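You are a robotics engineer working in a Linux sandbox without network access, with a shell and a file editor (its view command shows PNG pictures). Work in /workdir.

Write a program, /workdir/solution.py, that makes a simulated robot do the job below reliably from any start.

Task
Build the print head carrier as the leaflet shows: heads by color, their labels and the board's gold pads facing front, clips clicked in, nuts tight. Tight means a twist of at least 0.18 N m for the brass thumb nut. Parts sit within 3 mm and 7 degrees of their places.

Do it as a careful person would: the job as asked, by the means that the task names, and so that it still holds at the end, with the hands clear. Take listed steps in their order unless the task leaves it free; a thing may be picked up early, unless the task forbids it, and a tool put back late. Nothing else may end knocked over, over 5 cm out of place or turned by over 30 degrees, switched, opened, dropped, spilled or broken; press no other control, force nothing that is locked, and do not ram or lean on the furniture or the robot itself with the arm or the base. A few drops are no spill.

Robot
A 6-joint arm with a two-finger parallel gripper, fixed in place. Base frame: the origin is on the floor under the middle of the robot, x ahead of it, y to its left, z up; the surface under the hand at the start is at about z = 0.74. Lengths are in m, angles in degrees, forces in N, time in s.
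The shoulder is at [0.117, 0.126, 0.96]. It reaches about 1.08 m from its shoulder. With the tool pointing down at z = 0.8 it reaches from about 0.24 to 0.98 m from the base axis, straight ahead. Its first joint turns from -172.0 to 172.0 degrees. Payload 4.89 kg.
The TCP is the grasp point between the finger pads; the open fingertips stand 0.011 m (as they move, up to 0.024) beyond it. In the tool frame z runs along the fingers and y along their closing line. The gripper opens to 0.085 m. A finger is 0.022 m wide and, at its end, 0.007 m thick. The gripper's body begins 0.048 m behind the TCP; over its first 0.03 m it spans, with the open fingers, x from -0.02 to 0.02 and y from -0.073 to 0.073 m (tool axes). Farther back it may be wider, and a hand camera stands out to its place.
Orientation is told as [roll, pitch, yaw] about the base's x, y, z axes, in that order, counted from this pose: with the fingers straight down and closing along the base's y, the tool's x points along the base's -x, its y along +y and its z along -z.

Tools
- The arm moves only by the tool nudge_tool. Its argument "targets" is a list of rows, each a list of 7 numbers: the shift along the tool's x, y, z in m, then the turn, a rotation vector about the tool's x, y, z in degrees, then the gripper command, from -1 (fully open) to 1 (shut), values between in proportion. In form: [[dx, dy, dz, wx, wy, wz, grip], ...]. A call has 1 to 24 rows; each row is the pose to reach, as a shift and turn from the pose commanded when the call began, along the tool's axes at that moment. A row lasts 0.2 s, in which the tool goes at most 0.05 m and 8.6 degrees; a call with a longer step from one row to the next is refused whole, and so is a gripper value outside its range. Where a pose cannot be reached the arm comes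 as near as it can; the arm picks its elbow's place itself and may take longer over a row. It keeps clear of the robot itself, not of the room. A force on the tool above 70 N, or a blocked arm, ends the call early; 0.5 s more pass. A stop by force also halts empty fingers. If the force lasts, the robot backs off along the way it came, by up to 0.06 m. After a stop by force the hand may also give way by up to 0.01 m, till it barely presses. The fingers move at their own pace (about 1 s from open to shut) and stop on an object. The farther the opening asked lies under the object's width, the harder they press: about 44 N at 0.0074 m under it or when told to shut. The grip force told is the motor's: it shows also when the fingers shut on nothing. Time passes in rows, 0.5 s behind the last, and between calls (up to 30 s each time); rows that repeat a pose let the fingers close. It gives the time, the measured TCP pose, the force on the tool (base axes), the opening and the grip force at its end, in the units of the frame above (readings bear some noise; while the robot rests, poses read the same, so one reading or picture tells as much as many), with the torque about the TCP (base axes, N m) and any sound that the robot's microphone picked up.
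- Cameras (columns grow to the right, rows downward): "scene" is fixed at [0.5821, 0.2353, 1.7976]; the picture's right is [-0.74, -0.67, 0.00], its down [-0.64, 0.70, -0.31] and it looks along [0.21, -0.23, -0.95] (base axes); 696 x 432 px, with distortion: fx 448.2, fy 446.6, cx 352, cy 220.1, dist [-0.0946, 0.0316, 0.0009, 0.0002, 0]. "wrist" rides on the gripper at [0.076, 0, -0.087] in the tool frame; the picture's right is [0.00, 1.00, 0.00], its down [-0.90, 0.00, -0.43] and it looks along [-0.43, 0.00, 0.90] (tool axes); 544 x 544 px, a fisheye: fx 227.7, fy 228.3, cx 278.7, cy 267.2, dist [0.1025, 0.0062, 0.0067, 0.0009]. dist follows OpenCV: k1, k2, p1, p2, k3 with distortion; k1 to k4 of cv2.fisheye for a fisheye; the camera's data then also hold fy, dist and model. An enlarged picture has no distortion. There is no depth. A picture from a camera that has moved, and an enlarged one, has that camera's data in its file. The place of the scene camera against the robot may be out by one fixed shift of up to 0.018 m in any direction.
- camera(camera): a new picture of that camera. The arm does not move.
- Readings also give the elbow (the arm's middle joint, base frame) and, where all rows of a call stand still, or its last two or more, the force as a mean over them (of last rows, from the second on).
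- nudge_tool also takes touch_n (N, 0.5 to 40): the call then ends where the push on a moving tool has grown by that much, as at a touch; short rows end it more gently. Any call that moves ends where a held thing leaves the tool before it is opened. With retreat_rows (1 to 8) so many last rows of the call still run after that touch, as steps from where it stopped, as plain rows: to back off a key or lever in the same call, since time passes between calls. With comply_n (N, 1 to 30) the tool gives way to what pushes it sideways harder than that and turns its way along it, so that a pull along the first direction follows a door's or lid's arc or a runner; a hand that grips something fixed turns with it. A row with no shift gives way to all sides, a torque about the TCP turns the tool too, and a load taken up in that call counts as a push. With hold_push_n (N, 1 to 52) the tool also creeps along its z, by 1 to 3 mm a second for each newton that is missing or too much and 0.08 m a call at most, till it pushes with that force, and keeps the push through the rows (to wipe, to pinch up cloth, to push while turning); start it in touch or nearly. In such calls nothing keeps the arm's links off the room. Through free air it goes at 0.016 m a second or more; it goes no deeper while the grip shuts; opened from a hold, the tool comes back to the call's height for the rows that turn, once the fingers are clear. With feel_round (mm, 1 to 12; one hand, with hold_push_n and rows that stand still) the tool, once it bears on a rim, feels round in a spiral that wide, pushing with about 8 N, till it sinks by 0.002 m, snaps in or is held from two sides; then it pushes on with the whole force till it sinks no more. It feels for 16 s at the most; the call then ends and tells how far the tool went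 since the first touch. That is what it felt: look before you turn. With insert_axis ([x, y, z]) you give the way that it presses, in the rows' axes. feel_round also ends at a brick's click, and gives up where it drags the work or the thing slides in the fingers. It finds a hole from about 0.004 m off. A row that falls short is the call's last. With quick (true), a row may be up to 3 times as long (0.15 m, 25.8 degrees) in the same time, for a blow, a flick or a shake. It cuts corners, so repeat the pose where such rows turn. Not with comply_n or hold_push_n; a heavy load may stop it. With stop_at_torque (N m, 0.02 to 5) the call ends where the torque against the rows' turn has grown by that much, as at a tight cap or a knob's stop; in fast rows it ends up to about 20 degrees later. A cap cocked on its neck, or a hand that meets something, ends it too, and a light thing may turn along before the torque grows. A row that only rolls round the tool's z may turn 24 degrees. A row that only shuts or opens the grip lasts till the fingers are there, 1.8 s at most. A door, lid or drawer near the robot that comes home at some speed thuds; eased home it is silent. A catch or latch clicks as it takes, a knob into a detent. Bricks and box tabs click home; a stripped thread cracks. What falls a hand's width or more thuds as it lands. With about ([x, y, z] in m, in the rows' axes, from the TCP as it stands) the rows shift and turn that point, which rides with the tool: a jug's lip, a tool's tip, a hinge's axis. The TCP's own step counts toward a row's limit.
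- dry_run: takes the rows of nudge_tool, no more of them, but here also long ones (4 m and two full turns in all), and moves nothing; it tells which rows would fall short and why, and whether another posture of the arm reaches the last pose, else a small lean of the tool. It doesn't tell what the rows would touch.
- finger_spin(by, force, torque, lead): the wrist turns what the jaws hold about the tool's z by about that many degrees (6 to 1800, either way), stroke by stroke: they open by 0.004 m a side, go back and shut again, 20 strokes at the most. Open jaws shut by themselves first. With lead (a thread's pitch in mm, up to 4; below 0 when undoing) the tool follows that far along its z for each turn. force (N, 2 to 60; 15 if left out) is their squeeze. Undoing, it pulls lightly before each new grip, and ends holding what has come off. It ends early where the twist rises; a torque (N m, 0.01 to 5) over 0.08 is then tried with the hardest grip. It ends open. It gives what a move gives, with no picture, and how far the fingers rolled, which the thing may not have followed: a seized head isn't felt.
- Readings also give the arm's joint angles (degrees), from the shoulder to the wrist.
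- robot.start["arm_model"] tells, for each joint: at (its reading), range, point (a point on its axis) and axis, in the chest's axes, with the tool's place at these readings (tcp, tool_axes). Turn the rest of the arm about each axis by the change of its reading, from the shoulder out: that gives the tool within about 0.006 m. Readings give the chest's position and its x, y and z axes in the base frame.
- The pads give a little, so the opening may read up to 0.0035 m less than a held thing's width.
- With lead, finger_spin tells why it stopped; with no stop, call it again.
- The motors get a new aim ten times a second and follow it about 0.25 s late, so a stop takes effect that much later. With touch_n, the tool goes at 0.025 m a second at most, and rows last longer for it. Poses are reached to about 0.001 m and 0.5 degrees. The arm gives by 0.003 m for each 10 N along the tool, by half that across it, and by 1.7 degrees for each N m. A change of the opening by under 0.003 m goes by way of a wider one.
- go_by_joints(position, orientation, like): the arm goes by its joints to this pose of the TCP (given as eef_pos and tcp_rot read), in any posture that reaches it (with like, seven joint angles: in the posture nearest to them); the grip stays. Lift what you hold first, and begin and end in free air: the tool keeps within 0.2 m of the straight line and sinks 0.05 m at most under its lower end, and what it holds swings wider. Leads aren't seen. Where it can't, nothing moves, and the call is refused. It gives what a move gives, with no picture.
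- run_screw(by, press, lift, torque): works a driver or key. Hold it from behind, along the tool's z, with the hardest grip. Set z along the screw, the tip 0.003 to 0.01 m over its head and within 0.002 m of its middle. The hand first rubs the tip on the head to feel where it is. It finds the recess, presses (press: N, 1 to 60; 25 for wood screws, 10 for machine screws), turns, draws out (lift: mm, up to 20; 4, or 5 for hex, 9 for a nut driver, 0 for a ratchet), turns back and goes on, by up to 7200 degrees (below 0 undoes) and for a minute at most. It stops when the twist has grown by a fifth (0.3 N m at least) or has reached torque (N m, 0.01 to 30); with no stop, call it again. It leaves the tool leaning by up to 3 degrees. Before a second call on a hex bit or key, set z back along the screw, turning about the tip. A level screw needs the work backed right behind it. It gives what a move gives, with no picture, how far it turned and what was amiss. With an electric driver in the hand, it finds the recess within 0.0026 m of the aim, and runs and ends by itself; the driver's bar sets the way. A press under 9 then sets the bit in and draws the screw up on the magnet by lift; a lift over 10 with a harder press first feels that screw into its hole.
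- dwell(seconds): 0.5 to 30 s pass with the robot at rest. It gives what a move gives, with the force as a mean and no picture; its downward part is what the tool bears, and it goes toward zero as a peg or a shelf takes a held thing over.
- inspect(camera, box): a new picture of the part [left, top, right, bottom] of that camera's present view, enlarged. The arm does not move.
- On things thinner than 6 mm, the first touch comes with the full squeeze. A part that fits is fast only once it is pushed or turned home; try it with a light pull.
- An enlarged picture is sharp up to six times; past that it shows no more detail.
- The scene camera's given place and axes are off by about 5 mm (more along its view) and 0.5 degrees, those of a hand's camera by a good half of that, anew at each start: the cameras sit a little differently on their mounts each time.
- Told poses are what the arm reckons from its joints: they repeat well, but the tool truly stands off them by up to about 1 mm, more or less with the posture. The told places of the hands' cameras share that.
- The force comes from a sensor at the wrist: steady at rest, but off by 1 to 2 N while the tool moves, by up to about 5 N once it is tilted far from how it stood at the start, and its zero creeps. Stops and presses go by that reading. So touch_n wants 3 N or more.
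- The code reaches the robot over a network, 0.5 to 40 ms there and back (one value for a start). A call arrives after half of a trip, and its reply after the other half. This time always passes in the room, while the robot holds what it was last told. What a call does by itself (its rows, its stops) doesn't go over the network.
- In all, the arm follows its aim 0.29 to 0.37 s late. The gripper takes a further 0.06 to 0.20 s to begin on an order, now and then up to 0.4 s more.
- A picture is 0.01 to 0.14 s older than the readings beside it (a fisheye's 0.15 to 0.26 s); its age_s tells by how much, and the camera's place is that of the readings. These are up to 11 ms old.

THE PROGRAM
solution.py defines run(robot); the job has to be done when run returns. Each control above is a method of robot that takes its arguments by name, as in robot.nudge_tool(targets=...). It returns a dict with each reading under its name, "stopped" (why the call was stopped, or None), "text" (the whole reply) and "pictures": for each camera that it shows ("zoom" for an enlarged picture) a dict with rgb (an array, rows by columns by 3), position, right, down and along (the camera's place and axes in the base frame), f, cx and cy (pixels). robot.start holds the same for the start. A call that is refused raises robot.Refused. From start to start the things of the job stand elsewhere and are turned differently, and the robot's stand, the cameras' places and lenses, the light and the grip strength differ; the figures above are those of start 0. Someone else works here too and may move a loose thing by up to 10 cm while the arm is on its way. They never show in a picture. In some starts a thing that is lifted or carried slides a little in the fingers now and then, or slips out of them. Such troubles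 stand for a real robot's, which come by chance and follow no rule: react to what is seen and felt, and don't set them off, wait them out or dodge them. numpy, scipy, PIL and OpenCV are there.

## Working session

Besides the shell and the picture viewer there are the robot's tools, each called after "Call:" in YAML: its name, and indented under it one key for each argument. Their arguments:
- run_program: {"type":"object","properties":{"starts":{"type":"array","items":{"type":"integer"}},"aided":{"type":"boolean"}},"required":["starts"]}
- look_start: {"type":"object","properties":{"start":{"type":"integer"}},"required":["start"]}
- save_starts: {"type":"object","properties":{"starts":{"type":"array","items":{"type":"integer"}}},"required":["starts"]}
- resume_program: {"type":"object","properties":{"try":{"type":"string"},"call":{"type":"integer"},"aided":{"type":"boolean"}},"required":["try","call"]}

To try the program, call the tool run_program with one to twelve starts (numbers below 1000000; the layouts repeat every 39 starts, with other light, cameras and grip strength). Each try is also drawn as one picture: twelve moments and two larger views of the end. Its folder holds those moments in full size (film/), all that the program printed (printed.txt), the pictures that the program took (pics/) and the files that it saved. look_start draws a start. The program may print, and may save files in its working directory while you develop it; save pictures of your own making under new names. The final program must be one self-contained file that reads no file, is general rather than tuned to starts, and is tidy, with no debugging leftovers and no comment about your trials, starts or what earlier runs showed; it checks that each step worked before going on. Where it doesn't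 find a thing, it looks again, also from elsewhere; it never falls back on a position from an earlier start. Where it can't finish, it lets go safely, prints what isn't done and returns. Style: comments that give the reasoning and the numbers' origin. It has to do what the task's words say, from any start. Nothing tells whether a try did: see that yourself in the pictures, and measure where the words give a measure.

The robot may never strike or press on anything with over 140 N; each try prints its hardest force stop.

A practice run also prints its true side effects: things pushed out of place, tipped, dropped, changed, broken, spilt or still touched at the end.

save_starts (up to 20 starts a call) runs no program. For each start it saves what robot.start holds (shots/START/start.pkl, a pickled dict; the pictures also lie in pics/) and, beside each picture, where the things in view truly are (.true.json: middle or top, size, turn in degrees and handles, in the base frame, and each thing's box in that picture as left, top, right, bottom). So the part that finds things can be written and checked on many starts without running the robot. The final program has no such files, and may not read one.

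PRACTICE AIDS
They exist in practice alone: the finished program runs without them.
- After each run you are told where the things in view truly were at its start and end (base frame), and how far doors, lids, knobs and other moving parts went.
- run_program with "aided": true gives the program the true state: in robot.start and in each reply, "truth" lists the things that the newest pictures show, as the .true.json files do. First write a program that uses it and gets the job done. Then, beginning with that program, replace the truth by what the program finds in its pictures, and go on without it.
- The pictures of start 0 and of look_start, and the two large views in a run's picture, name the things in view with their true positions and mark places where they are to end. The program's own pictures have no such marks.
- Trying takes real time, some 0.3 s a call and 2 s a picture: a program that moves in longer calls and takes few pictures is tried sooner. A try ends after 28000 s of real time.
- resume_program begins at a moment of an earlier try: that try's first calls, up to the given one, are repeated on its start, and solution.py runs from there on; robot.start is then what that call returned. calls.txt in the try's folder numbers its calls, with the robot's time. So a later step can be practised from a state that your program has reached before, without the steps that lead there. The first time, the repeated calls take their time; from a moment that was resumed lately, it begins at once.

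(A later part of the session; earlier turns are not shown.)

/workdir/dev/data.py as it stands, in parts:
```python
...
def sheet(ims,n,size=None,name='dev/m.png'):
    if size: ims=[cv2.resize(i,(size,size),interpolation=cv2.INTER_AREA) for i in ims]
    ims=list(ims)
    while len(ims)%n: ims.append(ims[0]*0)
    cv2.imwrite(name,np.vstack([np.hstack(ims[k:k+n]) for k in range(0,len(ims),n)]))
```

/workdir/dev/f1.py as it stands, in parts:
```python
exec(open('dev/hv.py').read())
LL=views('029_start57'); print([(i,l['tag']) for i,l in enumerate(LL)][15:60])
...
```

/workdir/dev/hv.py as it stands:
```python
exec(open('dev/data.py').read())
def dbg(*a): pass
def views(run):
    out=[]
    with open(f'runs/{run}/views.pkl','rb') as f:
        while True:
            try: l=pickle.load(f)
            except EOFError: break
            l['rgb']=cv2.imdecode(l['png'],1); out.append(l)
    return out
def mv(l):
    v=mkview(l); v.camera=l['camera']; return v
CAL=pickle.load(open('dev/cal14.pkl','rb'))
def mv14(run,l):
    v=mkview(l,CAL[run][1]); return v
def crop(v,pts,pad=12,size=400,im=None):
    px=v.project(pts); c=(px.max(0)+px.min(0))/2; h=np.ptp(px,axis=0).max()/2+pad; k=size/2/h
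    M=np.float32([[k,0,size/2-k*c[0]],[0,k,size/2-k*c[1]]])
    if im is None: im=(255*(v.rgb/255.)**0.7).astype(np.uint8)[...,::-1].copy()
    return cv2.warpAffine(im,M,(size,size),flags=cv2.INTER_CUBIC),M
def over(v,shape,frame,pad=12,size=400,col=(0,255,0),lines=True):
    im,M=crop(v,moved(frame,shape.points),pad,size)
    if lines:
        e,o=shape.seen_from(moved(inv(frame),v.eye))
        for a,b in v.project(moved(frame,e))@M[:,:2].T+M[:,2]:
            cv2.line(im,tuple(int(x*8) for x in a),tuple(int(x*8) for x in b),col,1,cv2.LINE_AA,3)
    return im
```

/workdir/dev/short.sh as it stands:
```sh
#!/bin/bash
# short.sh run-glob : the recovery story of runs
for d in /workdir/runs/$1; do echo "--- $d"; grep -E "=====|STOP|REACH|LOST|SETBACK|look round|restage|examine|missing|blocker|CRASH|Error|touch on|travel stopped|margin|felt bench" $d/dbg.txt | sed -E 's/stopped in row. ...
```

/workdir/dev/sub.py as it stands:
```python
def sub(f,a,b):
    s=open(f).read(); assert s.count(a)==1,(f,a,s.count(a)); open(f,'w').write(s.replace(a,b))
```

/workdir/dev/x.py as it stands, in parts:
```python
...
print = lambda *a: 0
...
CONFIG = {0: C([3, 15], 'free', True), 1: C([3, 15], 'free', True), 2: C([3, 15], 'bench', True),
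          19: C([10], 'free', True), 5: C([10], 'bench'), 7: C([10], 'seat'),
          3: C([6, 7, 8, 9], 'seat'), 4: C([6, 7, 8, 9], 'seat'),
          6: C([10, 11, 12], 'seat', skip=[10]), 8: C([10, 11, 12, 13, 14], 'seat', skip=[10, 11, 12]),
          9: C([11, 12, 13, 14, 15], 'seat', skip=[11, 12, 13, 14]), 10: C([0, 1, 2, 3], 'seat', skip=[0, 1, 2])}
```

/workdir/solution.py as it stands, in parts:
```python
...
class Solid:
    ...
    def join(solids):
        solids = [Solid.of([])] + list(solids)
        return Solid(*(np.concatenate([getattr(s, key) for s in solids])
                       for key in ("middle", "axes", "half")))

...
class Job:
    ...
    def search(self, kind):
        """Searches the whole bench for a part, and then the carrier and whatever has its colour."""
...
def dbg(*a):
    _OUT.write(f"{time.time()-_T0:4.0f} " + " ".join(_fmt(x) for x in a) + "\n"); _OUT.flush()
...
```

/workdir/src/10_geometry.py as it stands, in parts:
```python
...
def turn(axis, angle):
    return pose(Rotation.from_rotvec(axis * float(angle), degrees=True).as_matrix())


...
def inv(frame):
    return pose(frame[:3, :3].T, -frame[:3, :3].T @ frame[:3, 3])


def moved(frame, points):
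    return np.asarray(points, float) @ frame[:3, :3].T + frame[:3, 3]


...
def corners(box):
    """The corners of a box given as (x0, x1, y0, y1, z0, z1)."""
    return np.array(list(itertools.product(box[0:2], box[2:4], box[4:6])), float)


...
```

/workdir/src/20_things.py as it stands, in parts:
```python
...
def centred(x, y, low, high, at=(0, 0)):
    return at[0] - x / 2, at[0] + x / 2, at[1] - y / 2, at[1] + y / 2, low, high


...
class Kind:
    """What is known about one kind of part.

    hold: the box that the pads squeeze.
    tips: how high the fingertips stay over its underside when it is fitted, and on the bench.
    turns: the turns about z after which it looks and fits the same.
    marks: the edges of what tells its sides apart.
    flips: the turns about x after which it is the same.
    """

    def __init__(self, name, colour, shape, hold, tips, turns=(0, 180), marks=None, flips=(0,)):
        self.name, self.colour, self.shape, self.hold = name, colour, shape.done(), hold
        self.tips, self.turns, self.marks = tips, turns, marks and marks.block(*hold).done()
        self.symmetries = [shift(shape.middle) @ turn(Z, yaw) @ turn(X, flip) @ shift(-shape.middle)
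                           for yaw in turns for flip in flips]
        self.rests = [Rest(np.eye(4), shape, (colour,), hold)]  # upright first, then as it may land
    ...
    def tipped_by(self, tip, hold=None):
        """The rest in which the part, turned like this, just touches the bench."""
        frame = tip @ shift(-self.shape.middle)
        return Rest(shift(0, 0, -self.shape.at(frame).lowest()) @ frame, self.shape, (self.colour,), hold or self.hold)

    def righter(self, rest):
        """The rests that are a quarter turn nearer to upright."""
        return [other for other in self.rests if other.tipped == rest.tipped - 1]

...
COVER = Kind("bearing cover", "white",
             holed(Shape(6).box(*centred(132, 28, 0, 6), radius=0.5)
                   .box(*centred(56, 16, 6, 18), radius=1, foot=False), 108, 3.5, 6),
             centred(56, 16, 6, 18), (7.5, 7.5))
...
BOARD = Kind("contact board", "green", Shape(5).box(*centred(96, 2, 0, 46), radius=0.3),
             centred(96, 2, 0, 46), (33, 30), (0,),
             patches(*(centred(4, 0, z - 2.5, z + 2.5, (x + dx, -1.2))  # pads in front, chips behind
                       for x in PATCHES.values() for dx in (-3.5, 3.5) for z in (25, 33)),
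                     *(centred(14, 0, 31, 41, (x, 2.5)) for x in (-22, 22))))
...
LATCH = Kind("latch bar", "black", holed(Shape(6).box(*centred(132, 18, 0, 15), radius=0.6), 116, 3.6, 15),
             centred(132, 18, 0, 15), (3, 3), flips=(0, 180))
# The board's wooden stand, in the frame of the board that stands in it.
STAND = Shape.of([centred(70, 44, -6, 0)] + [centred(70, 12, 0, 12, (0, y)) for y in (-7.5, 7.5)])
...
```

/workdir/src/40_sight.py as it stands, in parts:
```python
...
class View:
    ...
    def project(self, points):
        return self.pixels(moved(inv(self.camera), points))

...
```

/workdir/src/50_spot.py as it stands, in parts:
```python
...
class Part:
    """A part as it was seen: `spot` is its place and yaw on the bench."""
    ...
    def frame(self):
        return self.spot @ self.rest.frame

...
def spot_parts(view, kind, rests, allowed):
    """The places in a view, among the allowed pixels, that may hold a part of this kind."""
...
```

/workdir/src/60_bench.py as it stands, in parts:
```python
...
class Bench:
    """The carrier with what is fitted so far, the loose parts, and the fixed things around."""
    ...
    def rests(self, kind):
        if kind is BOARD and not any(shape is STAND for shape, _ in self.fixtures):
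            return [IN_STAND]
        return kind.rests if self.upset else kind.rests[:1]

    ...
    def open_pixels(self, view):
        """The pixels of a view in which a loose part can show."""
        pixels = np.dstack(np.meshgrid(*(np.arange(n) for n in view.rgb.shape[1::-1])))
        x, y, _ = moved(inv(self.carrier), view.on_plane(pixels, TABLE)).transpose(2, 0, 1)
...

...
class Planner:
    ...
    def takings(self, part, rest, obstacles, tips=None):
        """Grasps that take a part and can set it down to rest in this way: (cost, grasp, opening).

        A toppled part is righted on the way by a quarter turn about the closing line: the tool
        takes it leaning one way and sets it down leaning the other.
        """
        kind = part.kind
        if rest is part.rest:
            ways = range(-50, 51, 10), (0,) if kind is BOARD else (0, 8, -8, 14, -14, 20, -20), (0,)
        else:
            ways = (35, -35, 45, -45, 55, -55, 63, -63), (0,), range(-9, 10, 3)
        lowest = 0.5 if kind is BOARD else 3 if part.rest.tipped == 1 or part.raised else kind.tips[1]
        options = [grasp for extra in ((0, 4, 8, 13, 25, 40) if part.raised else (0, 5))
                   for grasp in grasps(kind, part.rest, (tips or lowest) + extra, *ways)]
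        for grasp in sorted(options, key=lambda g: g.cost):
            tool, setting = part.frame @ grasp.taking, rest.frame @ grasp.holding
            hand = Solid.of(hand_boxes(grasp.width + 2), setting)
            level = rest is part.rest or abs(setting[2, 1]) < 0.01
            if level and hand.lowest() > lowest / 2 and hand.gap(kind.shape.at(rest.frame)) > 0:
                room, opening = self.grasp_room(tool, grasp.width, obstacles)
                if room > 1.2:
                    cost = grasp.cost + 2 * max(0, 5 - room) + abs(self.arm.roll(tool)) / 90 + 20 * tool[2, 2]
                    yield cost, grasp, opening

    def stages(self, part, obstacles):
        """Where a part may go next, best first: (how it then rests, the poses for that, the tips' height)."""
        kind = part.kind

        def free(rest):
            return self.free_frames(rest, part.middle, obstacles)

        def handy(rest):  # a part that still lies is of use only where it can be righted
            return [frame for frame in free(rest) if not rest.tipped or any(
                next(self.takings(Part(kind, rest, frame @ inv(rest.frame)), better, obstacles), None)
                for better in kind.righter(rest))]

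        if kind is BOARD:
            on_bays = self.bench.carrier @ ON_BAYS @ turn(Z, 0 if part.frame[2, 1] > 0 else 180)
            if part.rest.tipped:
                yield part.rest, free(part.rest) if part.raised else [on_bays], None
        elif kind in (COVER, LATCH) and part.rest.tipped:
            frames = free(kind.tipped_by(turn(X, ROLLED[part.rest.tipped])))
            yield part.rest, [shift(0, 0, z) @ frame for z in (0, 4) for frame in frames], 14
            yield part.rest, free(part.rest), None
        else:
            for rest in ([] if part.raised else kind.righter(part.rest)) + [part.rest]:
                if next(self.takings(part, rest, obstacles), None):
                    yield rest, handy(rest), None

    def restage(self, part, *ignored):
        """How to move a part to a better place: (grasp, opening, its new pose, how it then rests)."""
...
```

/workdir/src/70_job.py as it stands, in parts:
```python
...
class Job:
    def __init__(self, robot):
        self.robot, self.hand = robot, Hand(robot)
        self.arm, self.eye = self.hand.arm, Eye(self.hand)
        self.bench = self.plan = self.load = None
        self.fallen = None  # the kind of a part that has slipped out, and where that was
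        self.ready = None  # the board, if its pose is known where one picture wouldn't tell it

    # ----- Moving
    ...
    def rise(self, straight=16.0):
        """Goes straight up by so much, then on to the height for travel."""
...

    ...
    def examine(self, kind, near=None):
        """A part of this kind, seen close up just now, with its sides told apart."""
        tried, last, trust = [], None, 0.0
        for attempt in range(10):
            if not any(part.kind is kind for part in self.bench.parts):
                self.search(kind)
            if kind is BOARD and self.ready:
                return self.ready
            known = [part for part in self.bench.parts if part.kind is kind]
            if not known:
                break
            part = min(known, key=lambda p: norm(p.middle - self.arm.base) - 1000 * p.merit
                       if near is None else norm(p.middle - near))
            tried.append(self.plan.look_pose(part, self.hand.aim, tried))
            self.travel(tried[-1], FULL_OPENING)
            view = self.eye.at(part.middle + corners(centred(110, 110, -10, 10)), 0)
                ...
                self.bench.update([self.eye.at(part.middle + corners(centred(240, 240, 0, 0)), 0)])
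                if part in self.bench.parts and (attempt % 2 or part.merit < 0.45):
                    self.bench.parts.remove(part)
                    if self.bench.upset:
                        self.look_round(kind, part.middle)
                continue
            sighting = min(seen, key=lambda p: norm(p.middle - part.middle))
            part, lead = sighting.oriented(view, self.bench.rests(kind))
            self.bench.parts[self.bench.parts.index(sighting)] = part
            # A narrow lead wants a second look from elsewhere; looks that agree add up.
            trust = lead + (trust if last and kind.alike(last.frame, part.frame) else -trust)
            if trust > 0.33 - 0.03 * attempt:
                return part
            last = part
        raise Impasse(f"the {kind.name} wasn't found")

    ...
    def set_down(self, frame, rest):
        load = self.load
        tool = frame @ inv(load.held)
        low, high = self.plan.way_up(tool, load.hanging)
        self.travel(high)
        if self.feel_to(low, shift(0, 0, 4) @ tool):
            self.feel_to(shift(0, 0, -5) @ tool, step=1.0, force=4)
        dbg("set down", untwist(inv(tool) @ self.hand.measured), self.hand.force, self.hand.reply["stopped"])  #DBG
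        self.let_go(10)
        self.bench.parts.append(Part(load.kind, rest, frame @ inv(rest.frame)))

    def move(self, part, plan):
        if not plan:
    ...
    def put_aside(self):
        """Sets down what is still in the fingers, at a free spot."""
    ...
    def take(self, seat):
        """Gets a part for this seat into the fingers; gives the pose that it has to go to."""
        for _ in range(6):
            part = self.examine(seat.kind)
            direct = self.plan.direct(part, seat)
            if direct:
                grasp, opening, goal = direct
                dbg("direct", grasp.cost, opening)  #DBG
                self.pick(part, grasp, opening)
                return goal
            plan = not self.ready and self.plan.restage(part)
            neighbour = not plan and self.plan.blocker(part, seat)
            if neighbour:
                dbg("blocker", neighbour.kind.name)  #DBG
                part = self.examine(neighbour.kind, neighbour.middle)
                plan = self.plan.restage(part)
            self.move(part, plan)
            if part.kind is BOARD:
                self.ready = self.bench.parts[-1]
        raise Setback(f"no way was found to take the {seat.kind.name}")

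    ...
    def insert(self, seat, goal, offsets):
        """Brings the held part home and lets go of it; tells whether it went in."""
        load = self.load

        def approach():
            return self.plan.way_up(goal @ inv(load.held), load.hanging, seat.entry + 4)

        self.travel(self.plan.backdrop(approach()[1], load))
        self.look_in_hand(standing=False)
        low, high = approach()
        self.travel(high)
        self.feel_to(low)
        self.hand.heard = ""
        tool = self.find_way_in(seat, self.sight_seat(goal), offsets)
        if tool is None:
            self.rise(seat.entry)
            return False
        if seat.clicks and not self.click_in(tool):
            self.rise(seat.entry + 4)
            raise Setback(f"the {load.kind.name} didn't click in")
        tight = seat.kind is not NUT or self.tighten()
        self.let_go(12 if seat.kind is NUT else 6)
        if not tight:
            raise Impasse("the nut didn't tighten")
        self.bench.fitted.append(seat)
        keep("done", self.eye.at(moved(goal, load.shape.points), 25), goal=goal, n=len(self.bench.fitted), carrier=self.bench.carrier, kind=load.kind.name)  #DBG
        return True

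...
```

```bash
cd /workdir; for s in 78 79 87; do dev/short.sh "031_start$s" 22; done
```

```text
--- /workdir/runs/031_start78
 149 ===== bearing cover 46.50
 174 examine bearing cover []
 193 examine bearing cover [[0.70 0 [ 0.26 -0. 0. 0.62 0. ]]]
 234 LOST bearing cover [624.46 329.13 889.87] 
 236 SETBACK the bearing cover slipped out of the fingers
 328 examine bearing cover [[0.87 1 [ -0.54 0.84 0.18 -179.85 117. ]]]
 329 restage 6.30 20.00 [614.86 364.95 749.55] 1 1 [ 0. 0.45 -0.89]
 398 examine bearing cover [[0.83 0 [-0.11 1.09 0. 0.5 0. ]]]
 453 ===== latch bar 237.80
 476 examine latch bar [[0.95 0 [ 0.56 0.53 0.5 179.94 0. ]]]
 512 LOST latch bar [634.34 217.52 895.88] 
 515 SETBACK the latch bar slipped out of the fingers
 587 examine latch bar [[0.84 1 [ 0.24 -0.4 0. 179.85 90. ]]]
 589 restage 4.55 29.00 [614.07 224.94 746.14] 1 1 [ 0. -0. -1.]
 670 examine latch bar []
 742 examine latch bar [[0.96 0 [ 0.56 0.04 0.5 0.36 180. ]]]
 796 SETBACK the latch bar didn't click in
 839 examine latch bar [[0.97 0 [ 0.05 -0.15 0.5 -179.42 180. ]]]
 895 SETBACK the latch bar didn't click in
 933 examine latch bar [[0.96 0 [-215.7 260.25 -101.5 0.31 180. ]]]
 984 SETBACK the latch bar didn't click in
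1025 examine latch bar [[0.97 0 [ 0.37 0.14 0.5 179.75 180. ]]]
1917 set down [-0.04 0.14 -2.38 -0.22 -0.08 0.09] [1.2 0. 0.8] stopped in row 5: the force on the to
--- /workdir/runs/031_start79
 151 ===== bearing cover 44.80
 174 examine bearing cover [[0.87 0 [ 0.47 1.41 0. 179.71 0. ]]]
 189 SETBACK the fingers missed the bearing cover
 196 examine bearing cover []
 215 examine bearing cover []
 232 examine bearing cover [[0.84 0 [ 0.78 1.26 0. -179.68 0. ]]]
 257 LOST bearing cover [594.37 312.32 890.16] 
 259 SETBACK the bearing cover slipped out of the fingers
 301 examine bearing cover [[0.95 0 [ 0.42 0.77 0. -179.82 0. ]]]
 349 ===== latch bar 179.80
 366 examine latch bar []
 420 examine latch bar [[0.90 0 [0.63 1.18 0.5 0.38 0. ]]]
 458 LOST latch bar [581. -39.85 904.13] 
 461 SETBACK the latch bar slipped out of the fingers
 524 examine latch bar [[0.87 1 [ 1.68 0.26 0. 0.49 90. ]]]
 526 restage 4.55 29.00 [559.89 -49.25 746.14] 1 1 [ 0. 0. -1.]
 546 LOST latch bar [532.5 15.36 840.24] 
 548 SETBACK the latch bar slipped out of the fingers
 612 examine latch bar [[0.96 0 [ 1.4 0.23 0.5 179.63 180. ]]]
 662 SETBACK the latch bar didn't click in
 716 examine latch bar [[0.98 0 [ 0.37 1.23 0.5 -0.04 180. ]]]
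 773 SETBACK the latch bar didn't click in
1838 set down [-0.16 0.15 0.24 -0.2 0.14 -0.01] [ 0.9 0.2 -0.2] stopped in row 9: the force on the t
--- /workdir/runs/031_start87
 424 ===== latch bar 244.30
 432 examine latch bar [[0.97 0 [0.3 0.2 0.5 0.06 0. ]]]
 467 LOST latch bar [812.62 54.29 887.94] snapthud
 469 SETBACK the latch bar slipped out of the fingers
 587 look round latch bar 0.90 False 0 1.00 [ 0.64 0.26 -0.83 -179.96 180. ]
 612 examine latch bar [[0.83 0 [ 0.05 0.6 0.5 -179.97 180. ]]]
 619 restage 18.14 32.00 [609.7 -95.33 740. ] 0 0 [ 0.5 0. -0.87]
 638 SETBACK the fingers missed the latch bar
 648 examine latch bar []
 704 examine latch bar [[0.97 0 [ 0.34 0.2 0.5 -179.61 180. ]]]
 759 SETBACK the latch bar didn't click in
 794 examine latch bar [[0.93 0 [ -39.5 -265.25 -101.5 0.13 180. ]]]
 844 SETBACK the latch bar didn't click in
 879 examine latch bar [[0.88 0 [ -0.29 0.15 0.5 -179.65 180. ]]]
 929 SETBACK the latch bar didn't click in
 961 examine latch bar [[0.90 0 [ 0.62 -0.62 0.5 0.32 180. ]]]
1008 SETBACK the latch bar didn't click in
1040 examine latch bar [[0.89 0 [ 0.62 0.45 0.5 -179.97 180. ]]]
1092 SETBACK the latch bar didn't click in
1132 examine latch bar [[0.89 0 [ 0.1 -0.15 0.5 -0.11 180. ]]]
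1187 SETBACK the latch bar didn't click in
1221 examine latch bar [[0.70 0 [ -0. -0.12 0.5 -179.69 180. ]]]
1725 set down [-0.77 0.42 0.1 0.27 0.03 -0.06] [ 1.1 -0.3 0.6] stopped in row 8: the force on the to
```

```bash
cd /workdir; cat > dev/f2.py <<'E'
exec(open('dev/hv.py').read())
ims=[]
for run in ('031_start78','031_start79','031_start87'):
    LL=views(run); idx=[i for i,l in enumerate(LL) if l['tag']=='look latch bar']
    C=next(l['carrier'] for l in LL if 'carrier' in l); B=Bench(C)
    got=[]
    for i in idx[:7]:
        v=mv(LL[i]); c=spot_parts(v,LATCH,LATCH.rests,B.open_pixels(v)); c=[p for p in c if p.merit>.7]
        if c: got.append((i,v,max(c,key=lambda p:p.merit)))
    print(run,[(i,p.rest.tipped,round(p.merit,2)) for i,v,p in got])
    for i,v,p in [got[0],got[-2],got[-1]]:
        # rectify the top face
        g=np.mgrid[-22:22:0.125,-74:74:0.125]; P=np.dstack([g[1],-g[0],g[0]*0+15])
        px=v.project(moved(p.frame,P)).astype(np.float32)
        im=cv2.remap((255*(v.rgb/255.)**0.5).astype(np.uint8)[...,::-1].copy(),px,None,cv2.INTER_CUBIC)
        im=cv2.resize(im,None,None,.5,.5,cv2.INTER_AREA); cv2.putText(im,f'{run} {i}',(5,15),0,.5,(0,255,0)); ims.append(im)
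ims=[ims[k] for k in (0,1,3,4,6,7,2,5)]
sheet(ims,2)
E
python3 dev/f2.py; grep -A12 "restage 4.55" runs/031_start78/dbg.txt | head -0; grep -E "down|pushed|pulled" runs/031_start78/dbg.txt | sed -n 3,14p | cut -c1-150
```

```text
031_start78 [(28, 0, np.float64(0.95)), (31, 1, np.float64(0.84)), (34, 0, np.float64(0.96)), (38, 0, np.float64(0.97)), (42, 0, np.float64(0.96)), (46, 0, np.float64(0.97))]
031_start79 [(26, 0, np.float64(0.93)), (27, 0, np.float64(0.9)), (30, 1, np.float64(0.87)), (33, 0, np.float64(0.96)), (37, 0, np.float64(0.98)), (41, 0, np.float64(0.98)), (45, 0, np.float64(0.98))]
031_start87 [(36, 0, np.float64(0.97)), (42, 0, np.float64(0.83)), (44, 0, np.float64(0.97)), (48, 0, np.float64(0.93)), (52, 0, np.float64(0.88)), (56, 0, np.float64(0.9))]
 632 set down [-0.26 0.04 -0.3 0.05 -0.04 -0.17] [-0.4 1.1 5.5] stopped in row 8: the force on the tool changed by as much as was asked; the commanded
 785 down 0 0 off [0.28 0.21 0.05] F [0.3 0.2 0.6] [-0.08 0.00 -0.01] 18.00 stopped in row 16: the force on the tool changed by as much as was asked; 
 787 pushed off [ 0.28 0.31 -0.05] F [-2.8 0.9 11.9] [0.02 0.00 -0.01] 18.00 None 
 789 pushed off [ 0.28 0.41 -0.05] F [-5. 1.4 21.4] [-0.12 0.11 0.03] 18.00 None 
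 794 pulled off [0.08 0.41 2.45] F [-0.2 0.2 0. ] [-0.03 -0.01 0.00] 18.00 None 
 814 set down [-0.1 0.48 -0.1 0.11 0.1 0.29] [0.4 0.3 0.4] stopped in row 8: the force on the tool changed by as much as was asked; the commanded pose
 882 down 0 0 off [ 0.33 0.15 -0.17] F [0.4 0.5 0.4] [-0.08 0.06 0.00] 18.00 stopped in row 16: the force on the tool changed by as much as was asked;
 885 pushed off [ 0.33 0.3 -0.17] F [-2.5 1. 12.3] [-0.29 0.09 0.06] 18.00 None 
 887 pushed off [ 0.38 0.45 -0.17] F [-4.7 1.6 22. ] [0.04 0.20 0.03] 18.00 None 
 892 pulled off [0.43 0.15 2.43] F [ 0.1 0.2 -0.4] [-0.04 0.03 0.00] 18.00 None 
 913 set down [ 0.33 0.44 0.3 -0.03 -0.07 -0.18] [0.2 0.5 0.3] stopped in row 8: the force on the tool changed by as much as was asked; the commanded 
 973 down 0 0 off [0.3 0.32 0.32] F [ 0.5 -0.1 0.1] [-0.05 0.06 0.03] 18.00 stopped in row 16: the force on the tool changed by as much as was asked; 
```

View /workdir/dev/m.png

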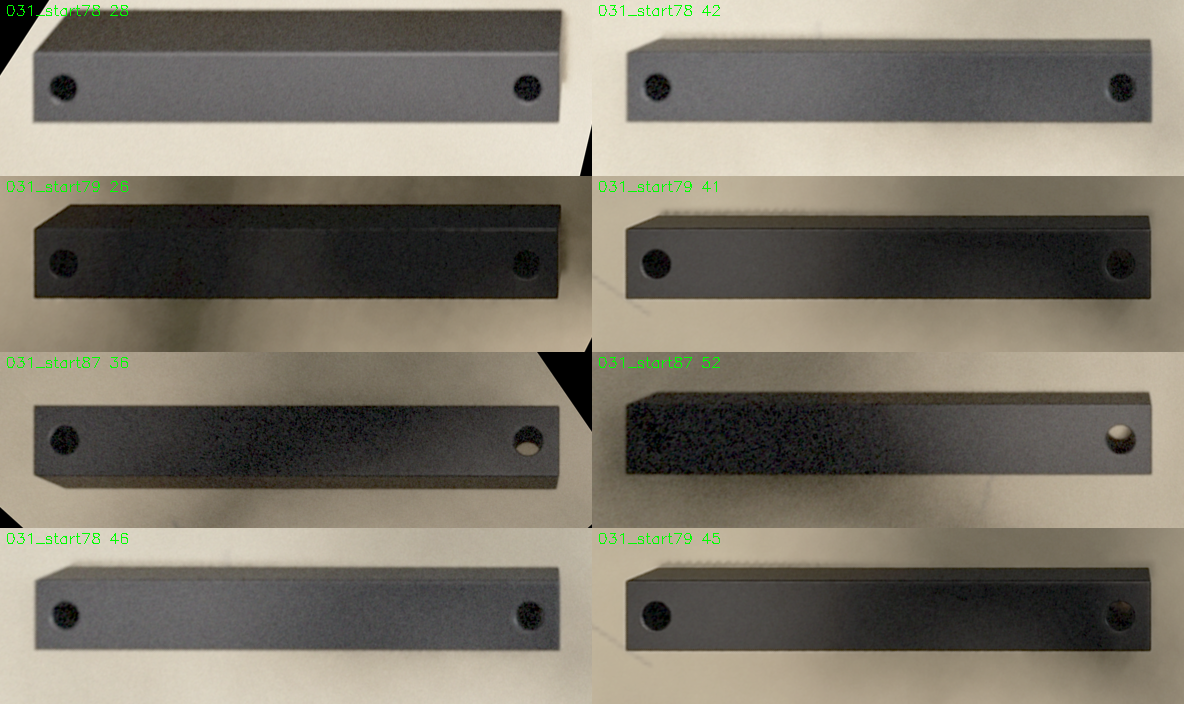

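```bash
cd /workdir; for s in 80 81 84 85; do dev/short.sh "031_start$s" 24; done; cat dev/n5.py
```

```text
--- /workdir/runs/031_start80
 143 ===== bearing cover 45.60
 166 examine bearing cover [[0.89 0 [ 0.13 -1.92 0. 0.27 0. ]]]
 209 LOST bearing cover [676.25 99.39 889.72] 
 212 SETBACK the bearing cover slipped out of the fingers
 299 examine bearing cover []
 683 survey missing [bearing cover]
 872 look round bearing cover 0.11 False 2 1.00 [ -48.47 71.05 -9.36 -171.27 9. ]
1094 survey missing []
1134 examine bearing cover []
1352 survey missing []
1383 examine bearing cover []
1600 survey missing []
1637 examine bearing cover []
1794 survey missing [bearing cover]
1893 look round bearing cover 0.21 True 1 0.68 [335.75 23.18 43.05 100.23 9. ]
2014 survey missing []
2040 examine bearing cover []
2068 examine bearing cover []
2195 survey missing []
2226 examine bearing cover []
2349 survey missing []
2374 examine bearing cover []
2400 CRASH Traceback (most recent call last):
 part = self.examine(seat.kind)

--- /workdir/runs/031_start81
 144 ===== belt anchor 45.00
 162 examine belt anchor [[0.95 0 [ 0.17 0.73 -0.5 179.74 0. ]]]
 189 LOST belt anchor [869.97 28.87 892.52] thud
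 192 SETBACK the belt anchor slipped out of the fingers
 304 look round belt anchor 0.78 True 0 1.00 [ 0.47 0.63 1.05 -179.41 0. ]
 305 restage 1.30 26.00 [ 838.89 -179.25 740. ] 0 0 [-0. 0.04 -1. ]
 359 examine belt anchor [[0.94 0 [-0.03 0.29 -0.5 -0.28 0. ]]]
 420 ===== cable clamp 218.30
 430 examine cable clamp [[0.94 0 [0.61 1.21 0. 1.02 0. ]]]
 449 SETBACK the fingers missed the cable clamp
 465 examine cable clamp [[0.80 0 [ 0.14 0.66 0. -1.15 0. ]]]
 494 LOST cable clamp [801.96 -56.35 891.68] snap
 496 SETBACK the cable clamp slipped out of the fingers
 757 look round cable clamp 0.72 True 0 1.00 [ 0.23 0.63 0.21 -178.98 0. ]
 760 SETBACK no way was found to take the cable clamp
 783 examine cable clamp []
 810 examine cable clamp []
1054 look round cable clamp 0.66 True 0 1.00 [ 0.03 0.69 -0.04 -178.17 0. ]
1056 SETBACK no way was found to take the cable clamp
1082 examine cable clamp []
1135 examine cable clamp []
1322 look round cable clamp 0.68 True 0 1.00 [ 0.01 0.64 0.09 -178.43 0. ]
1325 SETBACK no way was found to take the cable clamp
1347 examine cable clamp []

--- /workdir/runs/031_start84
 226 ===== black print head 112.80
 240 examine black print head []
 268 examine black print head [[0.82 0 [ -0.46 -0.78 0. 179.71 0. ]]]
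 298 LOST black print head [712.36 101.2 928.75] 
 299 SETBACK the black print head slipped out of the fingers
 436 look round black print head 0.00 False 0 1.00 [-812. -80. -805. 86. 178.]
 730 survey missing []
 840 look round black print head 0.27 True 1 0.80 [240.32 559.43 49.59 -99.26 178. ]
1005 look round black print head 0.41 True 1 0.99 [-34.04 -12.23 4.23 -15.58 178. ]
1170 survey missing []
1270 look round black print head 0.27 True 1 0.83 [229.63 532.33 65.77 171.99 178. ]
1396 look round black print head 0.38 True 1 0.98 [-30.92 -11. -8.07 -9.09 178. ]
1569 survey missing []
1638 look round black print head 0.29 True 1 0.91 [ 238.18 557.37 52.03 -129.71 178. ]
1755 look round black print head 0.35 True 1 1.00 [ -32.32 -0.47 -16.3 -124.51 178. ]
1770 examine black print head []
1813 look round black print head 0.26 True 1 0.80 [ 427.02 392.09 48.07 -156.95 178. ]
1917 survey missing [black print head]
2014 look round black print head 0.39 True 1 0.99 [-32.41 -6.93 -7.54 64.27 178. ]
2109 survey missing [black print head]
2198 look round black print head 0.38 True 1 0.97 [-31.08 -29.28 -6.37 -4.18 178. ]
2295 survey missing []
2350 look round black print head 0.19 True 1 0.81 [315.26 206.91 43.11 10.56 178. ]
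2416 look round black print head 0.41 True 1 1.00 [-28.71 -8.73 -14.93 164.15 178. ]

--- /workdir/runs/031_start85
 134 ===== contact board 45.90
 166 examine contact board [[0.70 0 [ 1.61 -1.48 0. -179.56 0. ]]]
 196 LOST contact board [702.71 161.16 924.36] 
 198 SETBACK the contact board slipped out of the fingers
 296 look round contact board 0.88 True 1 0.96 [ 0.54 -1.09 0.14 0.11 90. ]
 297 SETBACK no way was found to take the contact board
 326 examine contact board []
 356 examine contact board []
 489 look round contact board 0.94 True 1 0.96 [ 0.39 -1.17 -0.16 0.06 90. ]
 490 SETBACK no way was found to take the contact board
 518 examine contact board []
 556 examine contact board []
 761 look round contact board 0.86 True 1 0.96 [ 0.36 -0.89 0.17 0.19 90. ]
 762 SETBACK no way was found to take the contact board
 792 examine contact board []
 819 examine contact board []
 944 look round contact board 0.94 True 1 0.96 [ 0.45 -1.15 -0.04 0.11 90. ]
 944 SETBACK no way was found to take the contact board
 968 examine contact board []
1005 examine contact board []
1147 look round contact board 0.94 True 1 0.96 [ 0.52 -1.22 -0.15 0.09 90. ]
1147 SETBACK no way was found to take the contact board
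1167 examine contact board []
1194 examine contact board []
2307 ===== latch bar 1105.80
exec(open('dev/hv.py').read())
L=views(sys.argv[1]); ims=[]
for k in map(int,sys.argv[2].split(',')):
    l=L[k]; im=(255*(l['rgb']/255.)**0.7).astype(np.uint8)[...,::-1]
    h,w=im.shape[:2]; c=int(min(h,w)*float(sys.argv[3])/2)
    im=cv2.resize(im[h//2-c:h//2+c,w//2-c:w//2+c],(380,380),interpolation=cv2.INTER_CUBIC); cv2.putText(im,f"{k} {l['tag']}",(5,20),0,0.6,(0,0,255),2); ims.append(im)
sheet(ims,4)
```

```bash
cd /workdir; cat > dev/f3.py <<'E'
exec(open('dev/hv.py').read())
ims=[]
for run in sys.argv[1].split(','):
    LL=views(run); R=[(i,l) for i,l in enumerate(LL) if l['tag']=='round']
    if ':' in run: pass
    k0=int(sys.argv[2].split(',')[len(ims)//4]) if len(sys.argv)>2 else 0
    for i,l in R[k0:k0+4]:
        t=[t for m in R[k0:k0+4] for t in m[1]['truth'] if t['name']==l['kind']]
        c=1000*np.array(t[0]['centre']) if t else l['at']
        im,M=crop(mv(l),c+corners(centred(110,110,-10,10)),0,330); cv2.putText(im,f'{run[4:]} {i}',(5,15),0,.5,(0,0,255)); ims.append(im)
    print(run,[i for i,l in R][:20],t[:1],moved(inv(l['carrier']),c).round())
sheet(ims,4)
E
python3 dev/f3.py 031_start80,031_start81,031_start84,031_start85 0,4,0,0
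```

```text
031_start80 [17, 18, 19, 30, 31, 32, 33, 73, 74, 75, 76] [{'name': 'bearing cover', 'centre': [0.632, 0.076, 0.759], 'size': [0.132, 0.028, 0.018], 'yaw': -61.0, 'tilt': 9, 'foot_top_z': [0.74, 0.778]}] [ -12. -177.   19.]
031_start81 [17, 18, 19, 20, 29, 30, 31, 32, 35, 36, 37, 38, 41, 42, 43, 44, 47, 48, 49, 50] [{'name': 'cable clamp', 'centre': [0.806, -0.049, 0.776], 'size': [0.014, 0.03, 0.024], 'yaw': -106.0, 'tilt': 0, 'foot_top_z': [0.764, 0.788]}] [65. -3. 36.]
031_start84 [23, 24, 25, 26, 36, 37, 38, 39, 40, 41, 42, 43, 53, 54, 55, 56, 57, 58, 59, 60] [{'name': 'black print head', 'centre': [0.812, 0.08, 0.805], 'size': [0.02, 0.044, 0.064], 'yaw': -86.0, 'tilt': 178, 'foot_top_z': [0.772, 0.837]}] [-16.  53.  65.]
031_start85 [17, 18, 19, 20, 23, 24, 25, 26, 29, 30, 31, 32, 35, 36, 37, 38, 41, 42, 43, 44] [{'name': 'contact board', 'centre': [0.733, 0.152, 0.788], 'size': [0.096, 0.002, 0.046], 'yaw': -93.0, 'tilt': 90, 'foot_top_z': [0.773, 0.802]}] [12. 23. 48.]
```

View /workdir/dev/m.png

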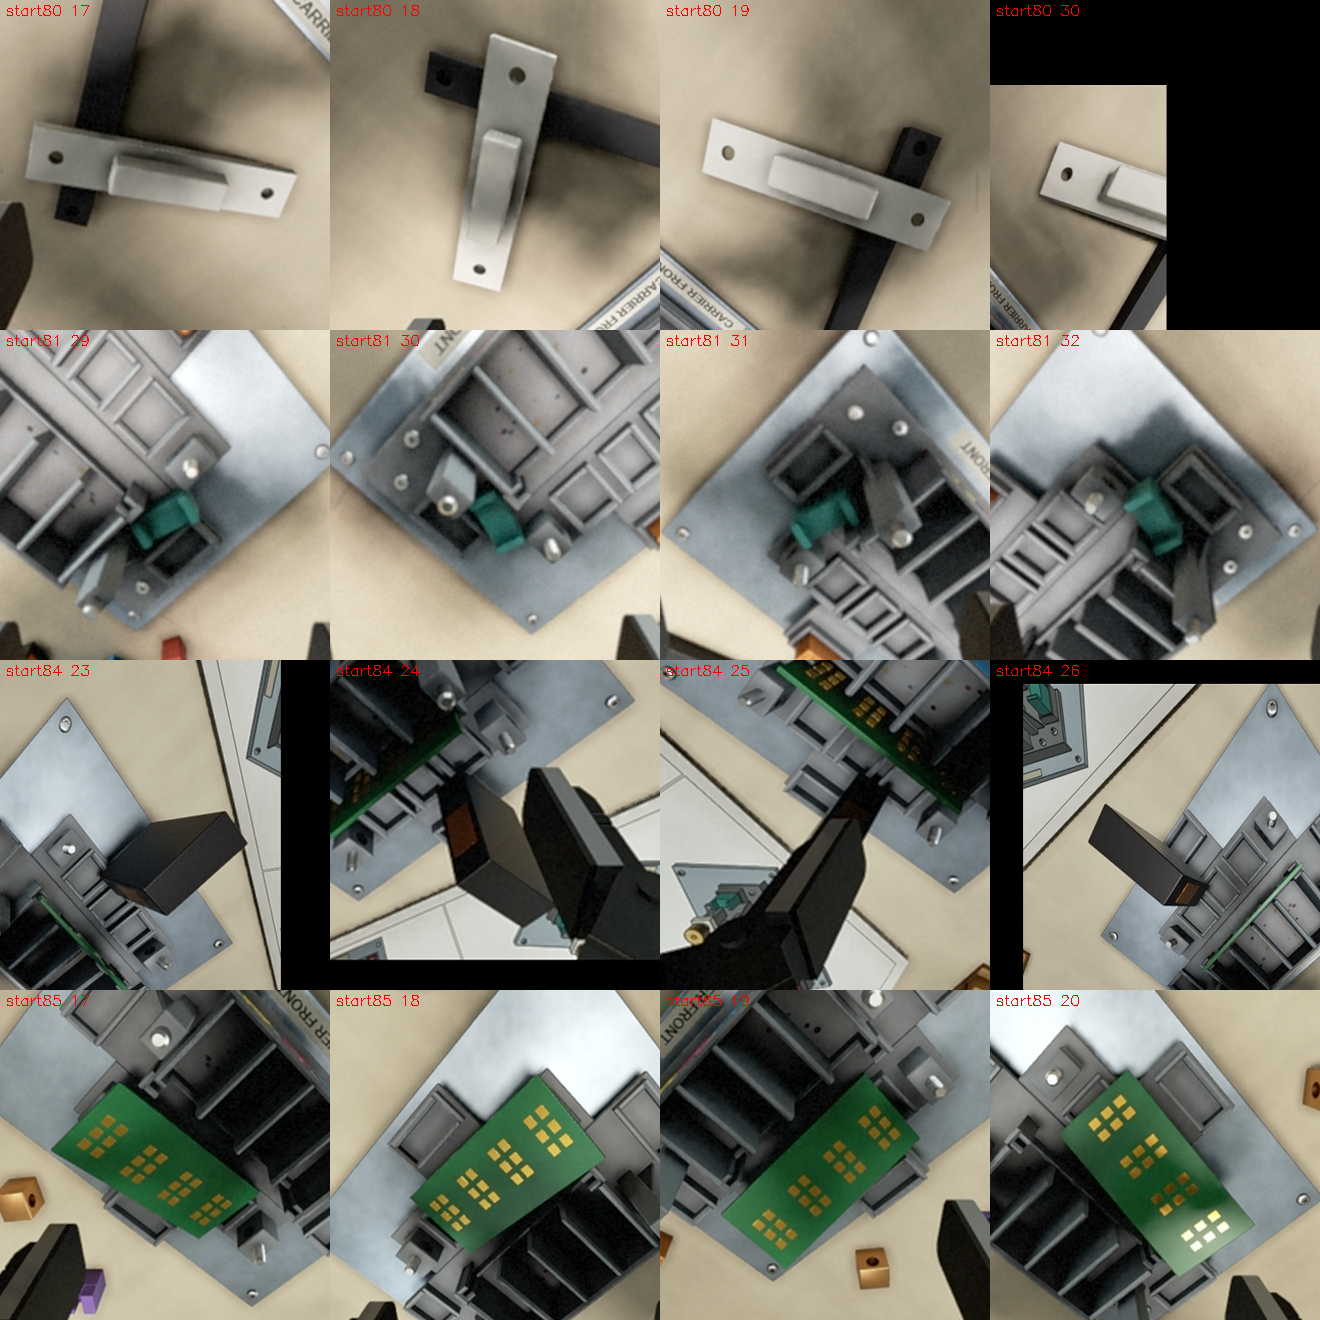

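```bash
cd /workdir; cat > dev/f4.py <<'E'
import glob,re,sys,numpy as np
n=0
for d in sorted(sum((glob.glob('runs/'+a) for a in sys.argv[1:]),[])):
    try: T=open(d+'/dbg.txt').read()
    except: continue
    if 'def _ins' in open(d+'/solution.py').read() or 'latch bar' not in ''.join(l for l in T.split('\n') if '=====' in l): 
        if 'def _ins' in open(d+'/solution.py').read(): continue
    m=re.search(r'carrier \[ ?([-\d.]+) +([-\d.]+) ?\]',T)
    if not m: continue
    n+=1; cx,cy=map(float,m.groups()); L=T.split('\n')
    for i,l in enumerate(L):
        if ' LOST ' in l:
            p=np.array(list(map(float,re.search(r'\[(.*?)\]',l).group(1).split())))
            prev=[x for x in L[max(0,i-6):i] if 'pic' in x or 'seat' in x or 'down' in x]
            print(d[5:],l.split('LOST')[1].split('[')[0],np.round([cy-p[1],p[0]-cx,p[2]-740]),'after',prev[-1][5:30] if prev else '')
print(n,'runs')
E
python3 dev/f4.py '01*' '02*' '030*'
```

```text
014_start12  rod bearing  [  16. -100.  153.] after  pic 29 A
014_start4  belt anchor  [153.  48. 153.] after  pic 66 A
014_start6  rod bearing  [119. -20. 155.] after  pic 17 A
014_start6  brass thumb nut  [ -66. -134.  149.] after  pic 54 A
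014_start6  cyan print head  [222. -81. 188.] after  pic 119 A
014_start6  cyan print head  [  28. -154.  188.] after  pic 132 A
014_start9  yellow print head  [119. -35. 188.] after  pic 104 A
021_start13  brass thumb nut  [-142. -103.  148.] after  pic 36 A
021_start13  brass thumb nut  [-394.  -89.  148.] after  pic 39 A
021_start13  belt anchor  [  97. -195.  153.] after  pic 61 A
021_start14  black print head  [-154.  -33.  188.] after  pic 74 A
021_start17  bearing cover  [-186. -207.  150.] after  pic 31 A
021_start17  contact board  [ -57. -188.  185.] after  pic 71 A
021_start18  rod bearing  [ 29.  24. 152.] after  pic 29 B
021_start4  rod bearing  [-261. -218.  153.] after  pic 26 A
31 runs
```

```bash
cd /workdir
python3 - <<'E'
exec(open('/workdir/dev/sub.py').read())
f='/workdir/src/20_things.py'
sub(f,'''    flips: the turns about x after which it is the same.''','''    flips: the turns about x after which it looks the same.''')
sub(f,'''        return [other for other in self.rests if other.tipped == rest.tipped - 1]''','''        return [ON_END] if rest is UPTURNED else [other for other in self.rests if other.tipped == rest.tipped - 1]''')
sub(f,'''# The board's wooden stand,''','''# Upside down it looks no different, but it won't click. It is turned over by standing it on end.
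UPTURNED, ON_END = LATCH.tipped_by(turn(X, 180)), LATCH.tipped_by(turn(Y, 90))
# The board's wooden stand,''')
f='/workdir/src/60_bench.py'
sub(f,'''        options = [grasp for extra in ((0, 4, 8, 13, 25, 40) if part.raised else (0, 5))
''','''        extras = (0, 4, 8, 13, 25, 40) if part.raised else (60, 70) if part.rest is ON_END else (0, 5)
        options = [grasp for extra in extras
''')
sub(f,'''        elif kind in (COVER, LATCH) and part.rest.tipped:''','''        elif kind in (COVER, LATCH) and part.rest in kind.rests[1:]:''')
sub(f,'''            ways = range(-50, 51, 10), (0,) if kind is BOARD else (0, 8, -8, 14, -14, 20, -20), (0,)''',
'''            ways = (range(-50, 51, 10), (0,) if kind is BOARD else (0, 8, -8, 14, -14, 20, -20),
                    (0, 5, -5, 10, -10) if part.raised else (0,))''')
f='/workdir/src/70_job.py'
sub(f,'''        self.ready = None  # the board, if its pose is known where one picture wouldn't tell it
''','''        self.ready = None  # a part whose pose is known, where one picture wouldn't tell it
        self.top = Z  # which way the top of the last part faced as it was set down
''')
sub(f,'''            if kind is BOARD and self.ready:
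''','''            if self.ready and self.ready.kind is kind:
''')
sub(f,'''            self.bench.parts[self.bench.parts.index(sighting)] = part
''','''            if kind is LATCH and part.frame[:3, 2] @ self.top < 0:  # no picture tells its top
                part = Part(kind, part.rest if part.rest.tipped else UPTURNED, part.spot @ turn(Z, 180), part.merit)
            self.bench.parts[self.bench.parts.index(sighting)] = part
''')
sub(f,'''        self.bench.parts.append(Part(load.kind, rest, frame @ inv(rest.frame)))
''','''        self.bench.parts.append(Part(load.kind, rest, frame @ inv(rest.frame)))
        self.top = frame[:3, 2]
''')
sub(f,'''            plan = not self.ready and self.plan.restage(part)
''','''            plan = None if part is self.ready and part.kind is BOARD else self.plan.restage(part)
''')
sub(f,'''            if part.kind is BOARD:
                self.ready = self.bench.parts[-1]
''','''            if part.kind is BOARD or self.bench.parts[-1].rest is ON_END:
                self.ready = self.bench.parts[-1]
''')
sub(f,'''            self.rise(seat.entry + 4)
            raise''','''            self.rise(seat.entry + 4)
            self.put_aside()
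            if load.kind is LATCH and self.bench.upset:
                self.top = -Z  # it may have landed upside down
            raise''')
E
cat dev/n4.py; cat dev/layout.py
```

```text
# Monte Carlo: a toppled part somewhere on its way; can it be righted and fitted?
exec(open('dev/layout.py').read())
rng=np.random.default_rng(int(sys.argv[1])); res={}
for s in range(int(sys.argv[1])%2,20,2):
  for i in eval(sys.argv[2]):
    arm,B,P=world(s); seat=SEATS[i]; kind=seat.kind
    if len(kind.rests)<2: continue
    for done in SEATS[:i]:
        p=next(p for p in B.parts if p.kind is done.kind); B.parts.remove(p); B.fitted.append(done)
        if done.kind is BOARD: B.fixtures.append((STAND,p.frame))
    b0=next(p for p in B.parts if p.kind is kind); B.parts.remove(b0)
    others=[p for p in B.parts if p.kind is kind]
    for _ in range(99):
        u=rng.uniform(); xy=(1-u)*b0.middle[:2]+u*moved(B.carrier,[0,-130,0])[:2]+rng.normal(0,50,2)
        part=Part(kind,kind.rests[rng.integers(1,len(kind.rests))],on_table(*xy,rng.uniform(0,360)))
        if part.solid.gap(B.obstacles())>0: break
    for o in others: o.kind=Kind.__new__(Kind); o.kind.__dict__.update(kind.__dict__)
    B.parts.append(part); out=[]; g=part.solid.gap(B.obstacles(part)); t0=time.time(); play(P,B,out,[seat])
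    ok=seat in B.fitted
    if not ok or len(out)>part.rest.tipped: print(s,kind.name,'t',part.rest.tipped,'gap %.0f'%g,'r %.0f'%norm((part.middle-arm.base)[:2]),'OK' if ok else 'FAILED',re.sub(r'np.float64|[()]','',str(out))[:230] if (re:=__import__('re')) else '',round(time.time()-t0),flush=True)
    res.setdefault(ok,[]).append(1)
print({k:len(v) for k,v in res.items()})
exec(open('dev/hv.py').read())
R0=lambda k: IN_STAND if k is BOARD else k.rests[0]
def carrier_of(s):
    import os
    if os.path.exists('dev/carriers.pkl'): return pickle.load(open('dev/carriers.pkl','rb'))[s]
    out={}
    for k in range(20):
        st=pickle.load(open(f'shots/{k}/start.pkl','rb')); pic=st['pictures']['scene']
        # locate the carrier in the scene picture by its grey plate: best of a 50 mm grid
        R=np.c_[pic['right'],pic['down'],pic['along']]; P=np.array(pic['position'])*1000; im=pic['rgb'].astype(np.float32)
        best=[]
        for x in (709,759,809,859,909):
            for y in (-135,-85,-35,15,65,115,165,215):
                g=np.array([[x+a,y+b,750] for a in range(-75,76,10) for b in range(-105,106,10)],float)
                q=(g-P)@R; px=np.int32(pic['f']*q[:,:2]/q[:,2:]+[pic['cx'],pic['cy']]); px=np.clip(px,0,[im.shape[1]-1,im.shape[0]-1])
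                c=im[px[:,1],px[:,0]]; best.append((np.mean(np.log((c[:,2]+10)/(c[:,0]+10))),x,y))
        out[k]=on_table(*max(best)[1:],-90)
    pickle.dump(out,open('dev/carriers.pkl','wb')); return out[s]
def world(s):
    st=pickle.load(open(f'shots/{s}/start.pkl','rb')); arm=Kinematics(st); B=Bench(carrier_of(s))
    for k,F in truth(s): B.parts.append(Part(k,R0(k),F@inv(R0(k).frame)))
    return arm,B,Planner(arm,B)
def lean_tilt(tool): return np.degrees(np.arcsin(tool[2,0])).round(),np.degrees(np.arcsin(tool[2,1])).round()
def play(P,B,out,seats=SEATS):
    for seat in seats:
        for n in range(6):
            part=min((p for p in B.parts if p.kind is seat.kind),key=lambda p:norm(p.middle-P.arm.base))
            d=P.direct(part,seat)
            if d:
                lt=lean_tilt(part.frame@d[0].taking)
                if lt[1]: out.append(f'{seat.kind.name} tilt {lt}')
                B.parts.remove(part); B.fitted.append(seat)
                if seat.kind is BOARD: B.fixtures.append((STAND,part.frame))
                break
            m=P.restage(part)
            if not m:
                nb=P.blocker(part,seat); out.append(f'{seat.kind.name} blocked by {nb and nb.kind.name}'); part=nb; m=nb and P.restage(nb)
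                if not m: out.append('FAIL'); return
            out.append(f'{part.kind.name.split()[-1]}>{lean_tilt(part.frame@m[0].taking)}' + (f' t{part.rest.tipped}{m[3].tipped} {lean_tilt(m[2]@m[0].holding)} c{m[0].cost:.0f}' if part.rest.tipped else ''))
            B.parts.remove(part); B.parts.append(Part(part.kind,m[3],m[2]@inv(m[3].frame)))
            if part.kind in (LATCH,COVER) and B.parts[-1].raised: B.parts[-1]=Part(part.kind,part.kind.rests[part.rest.tipped-1],on_table(*m[2][:2,3],heading(m[2]))); out[-1]+=' rolled'
        else: out.append('LOOP'); return
```

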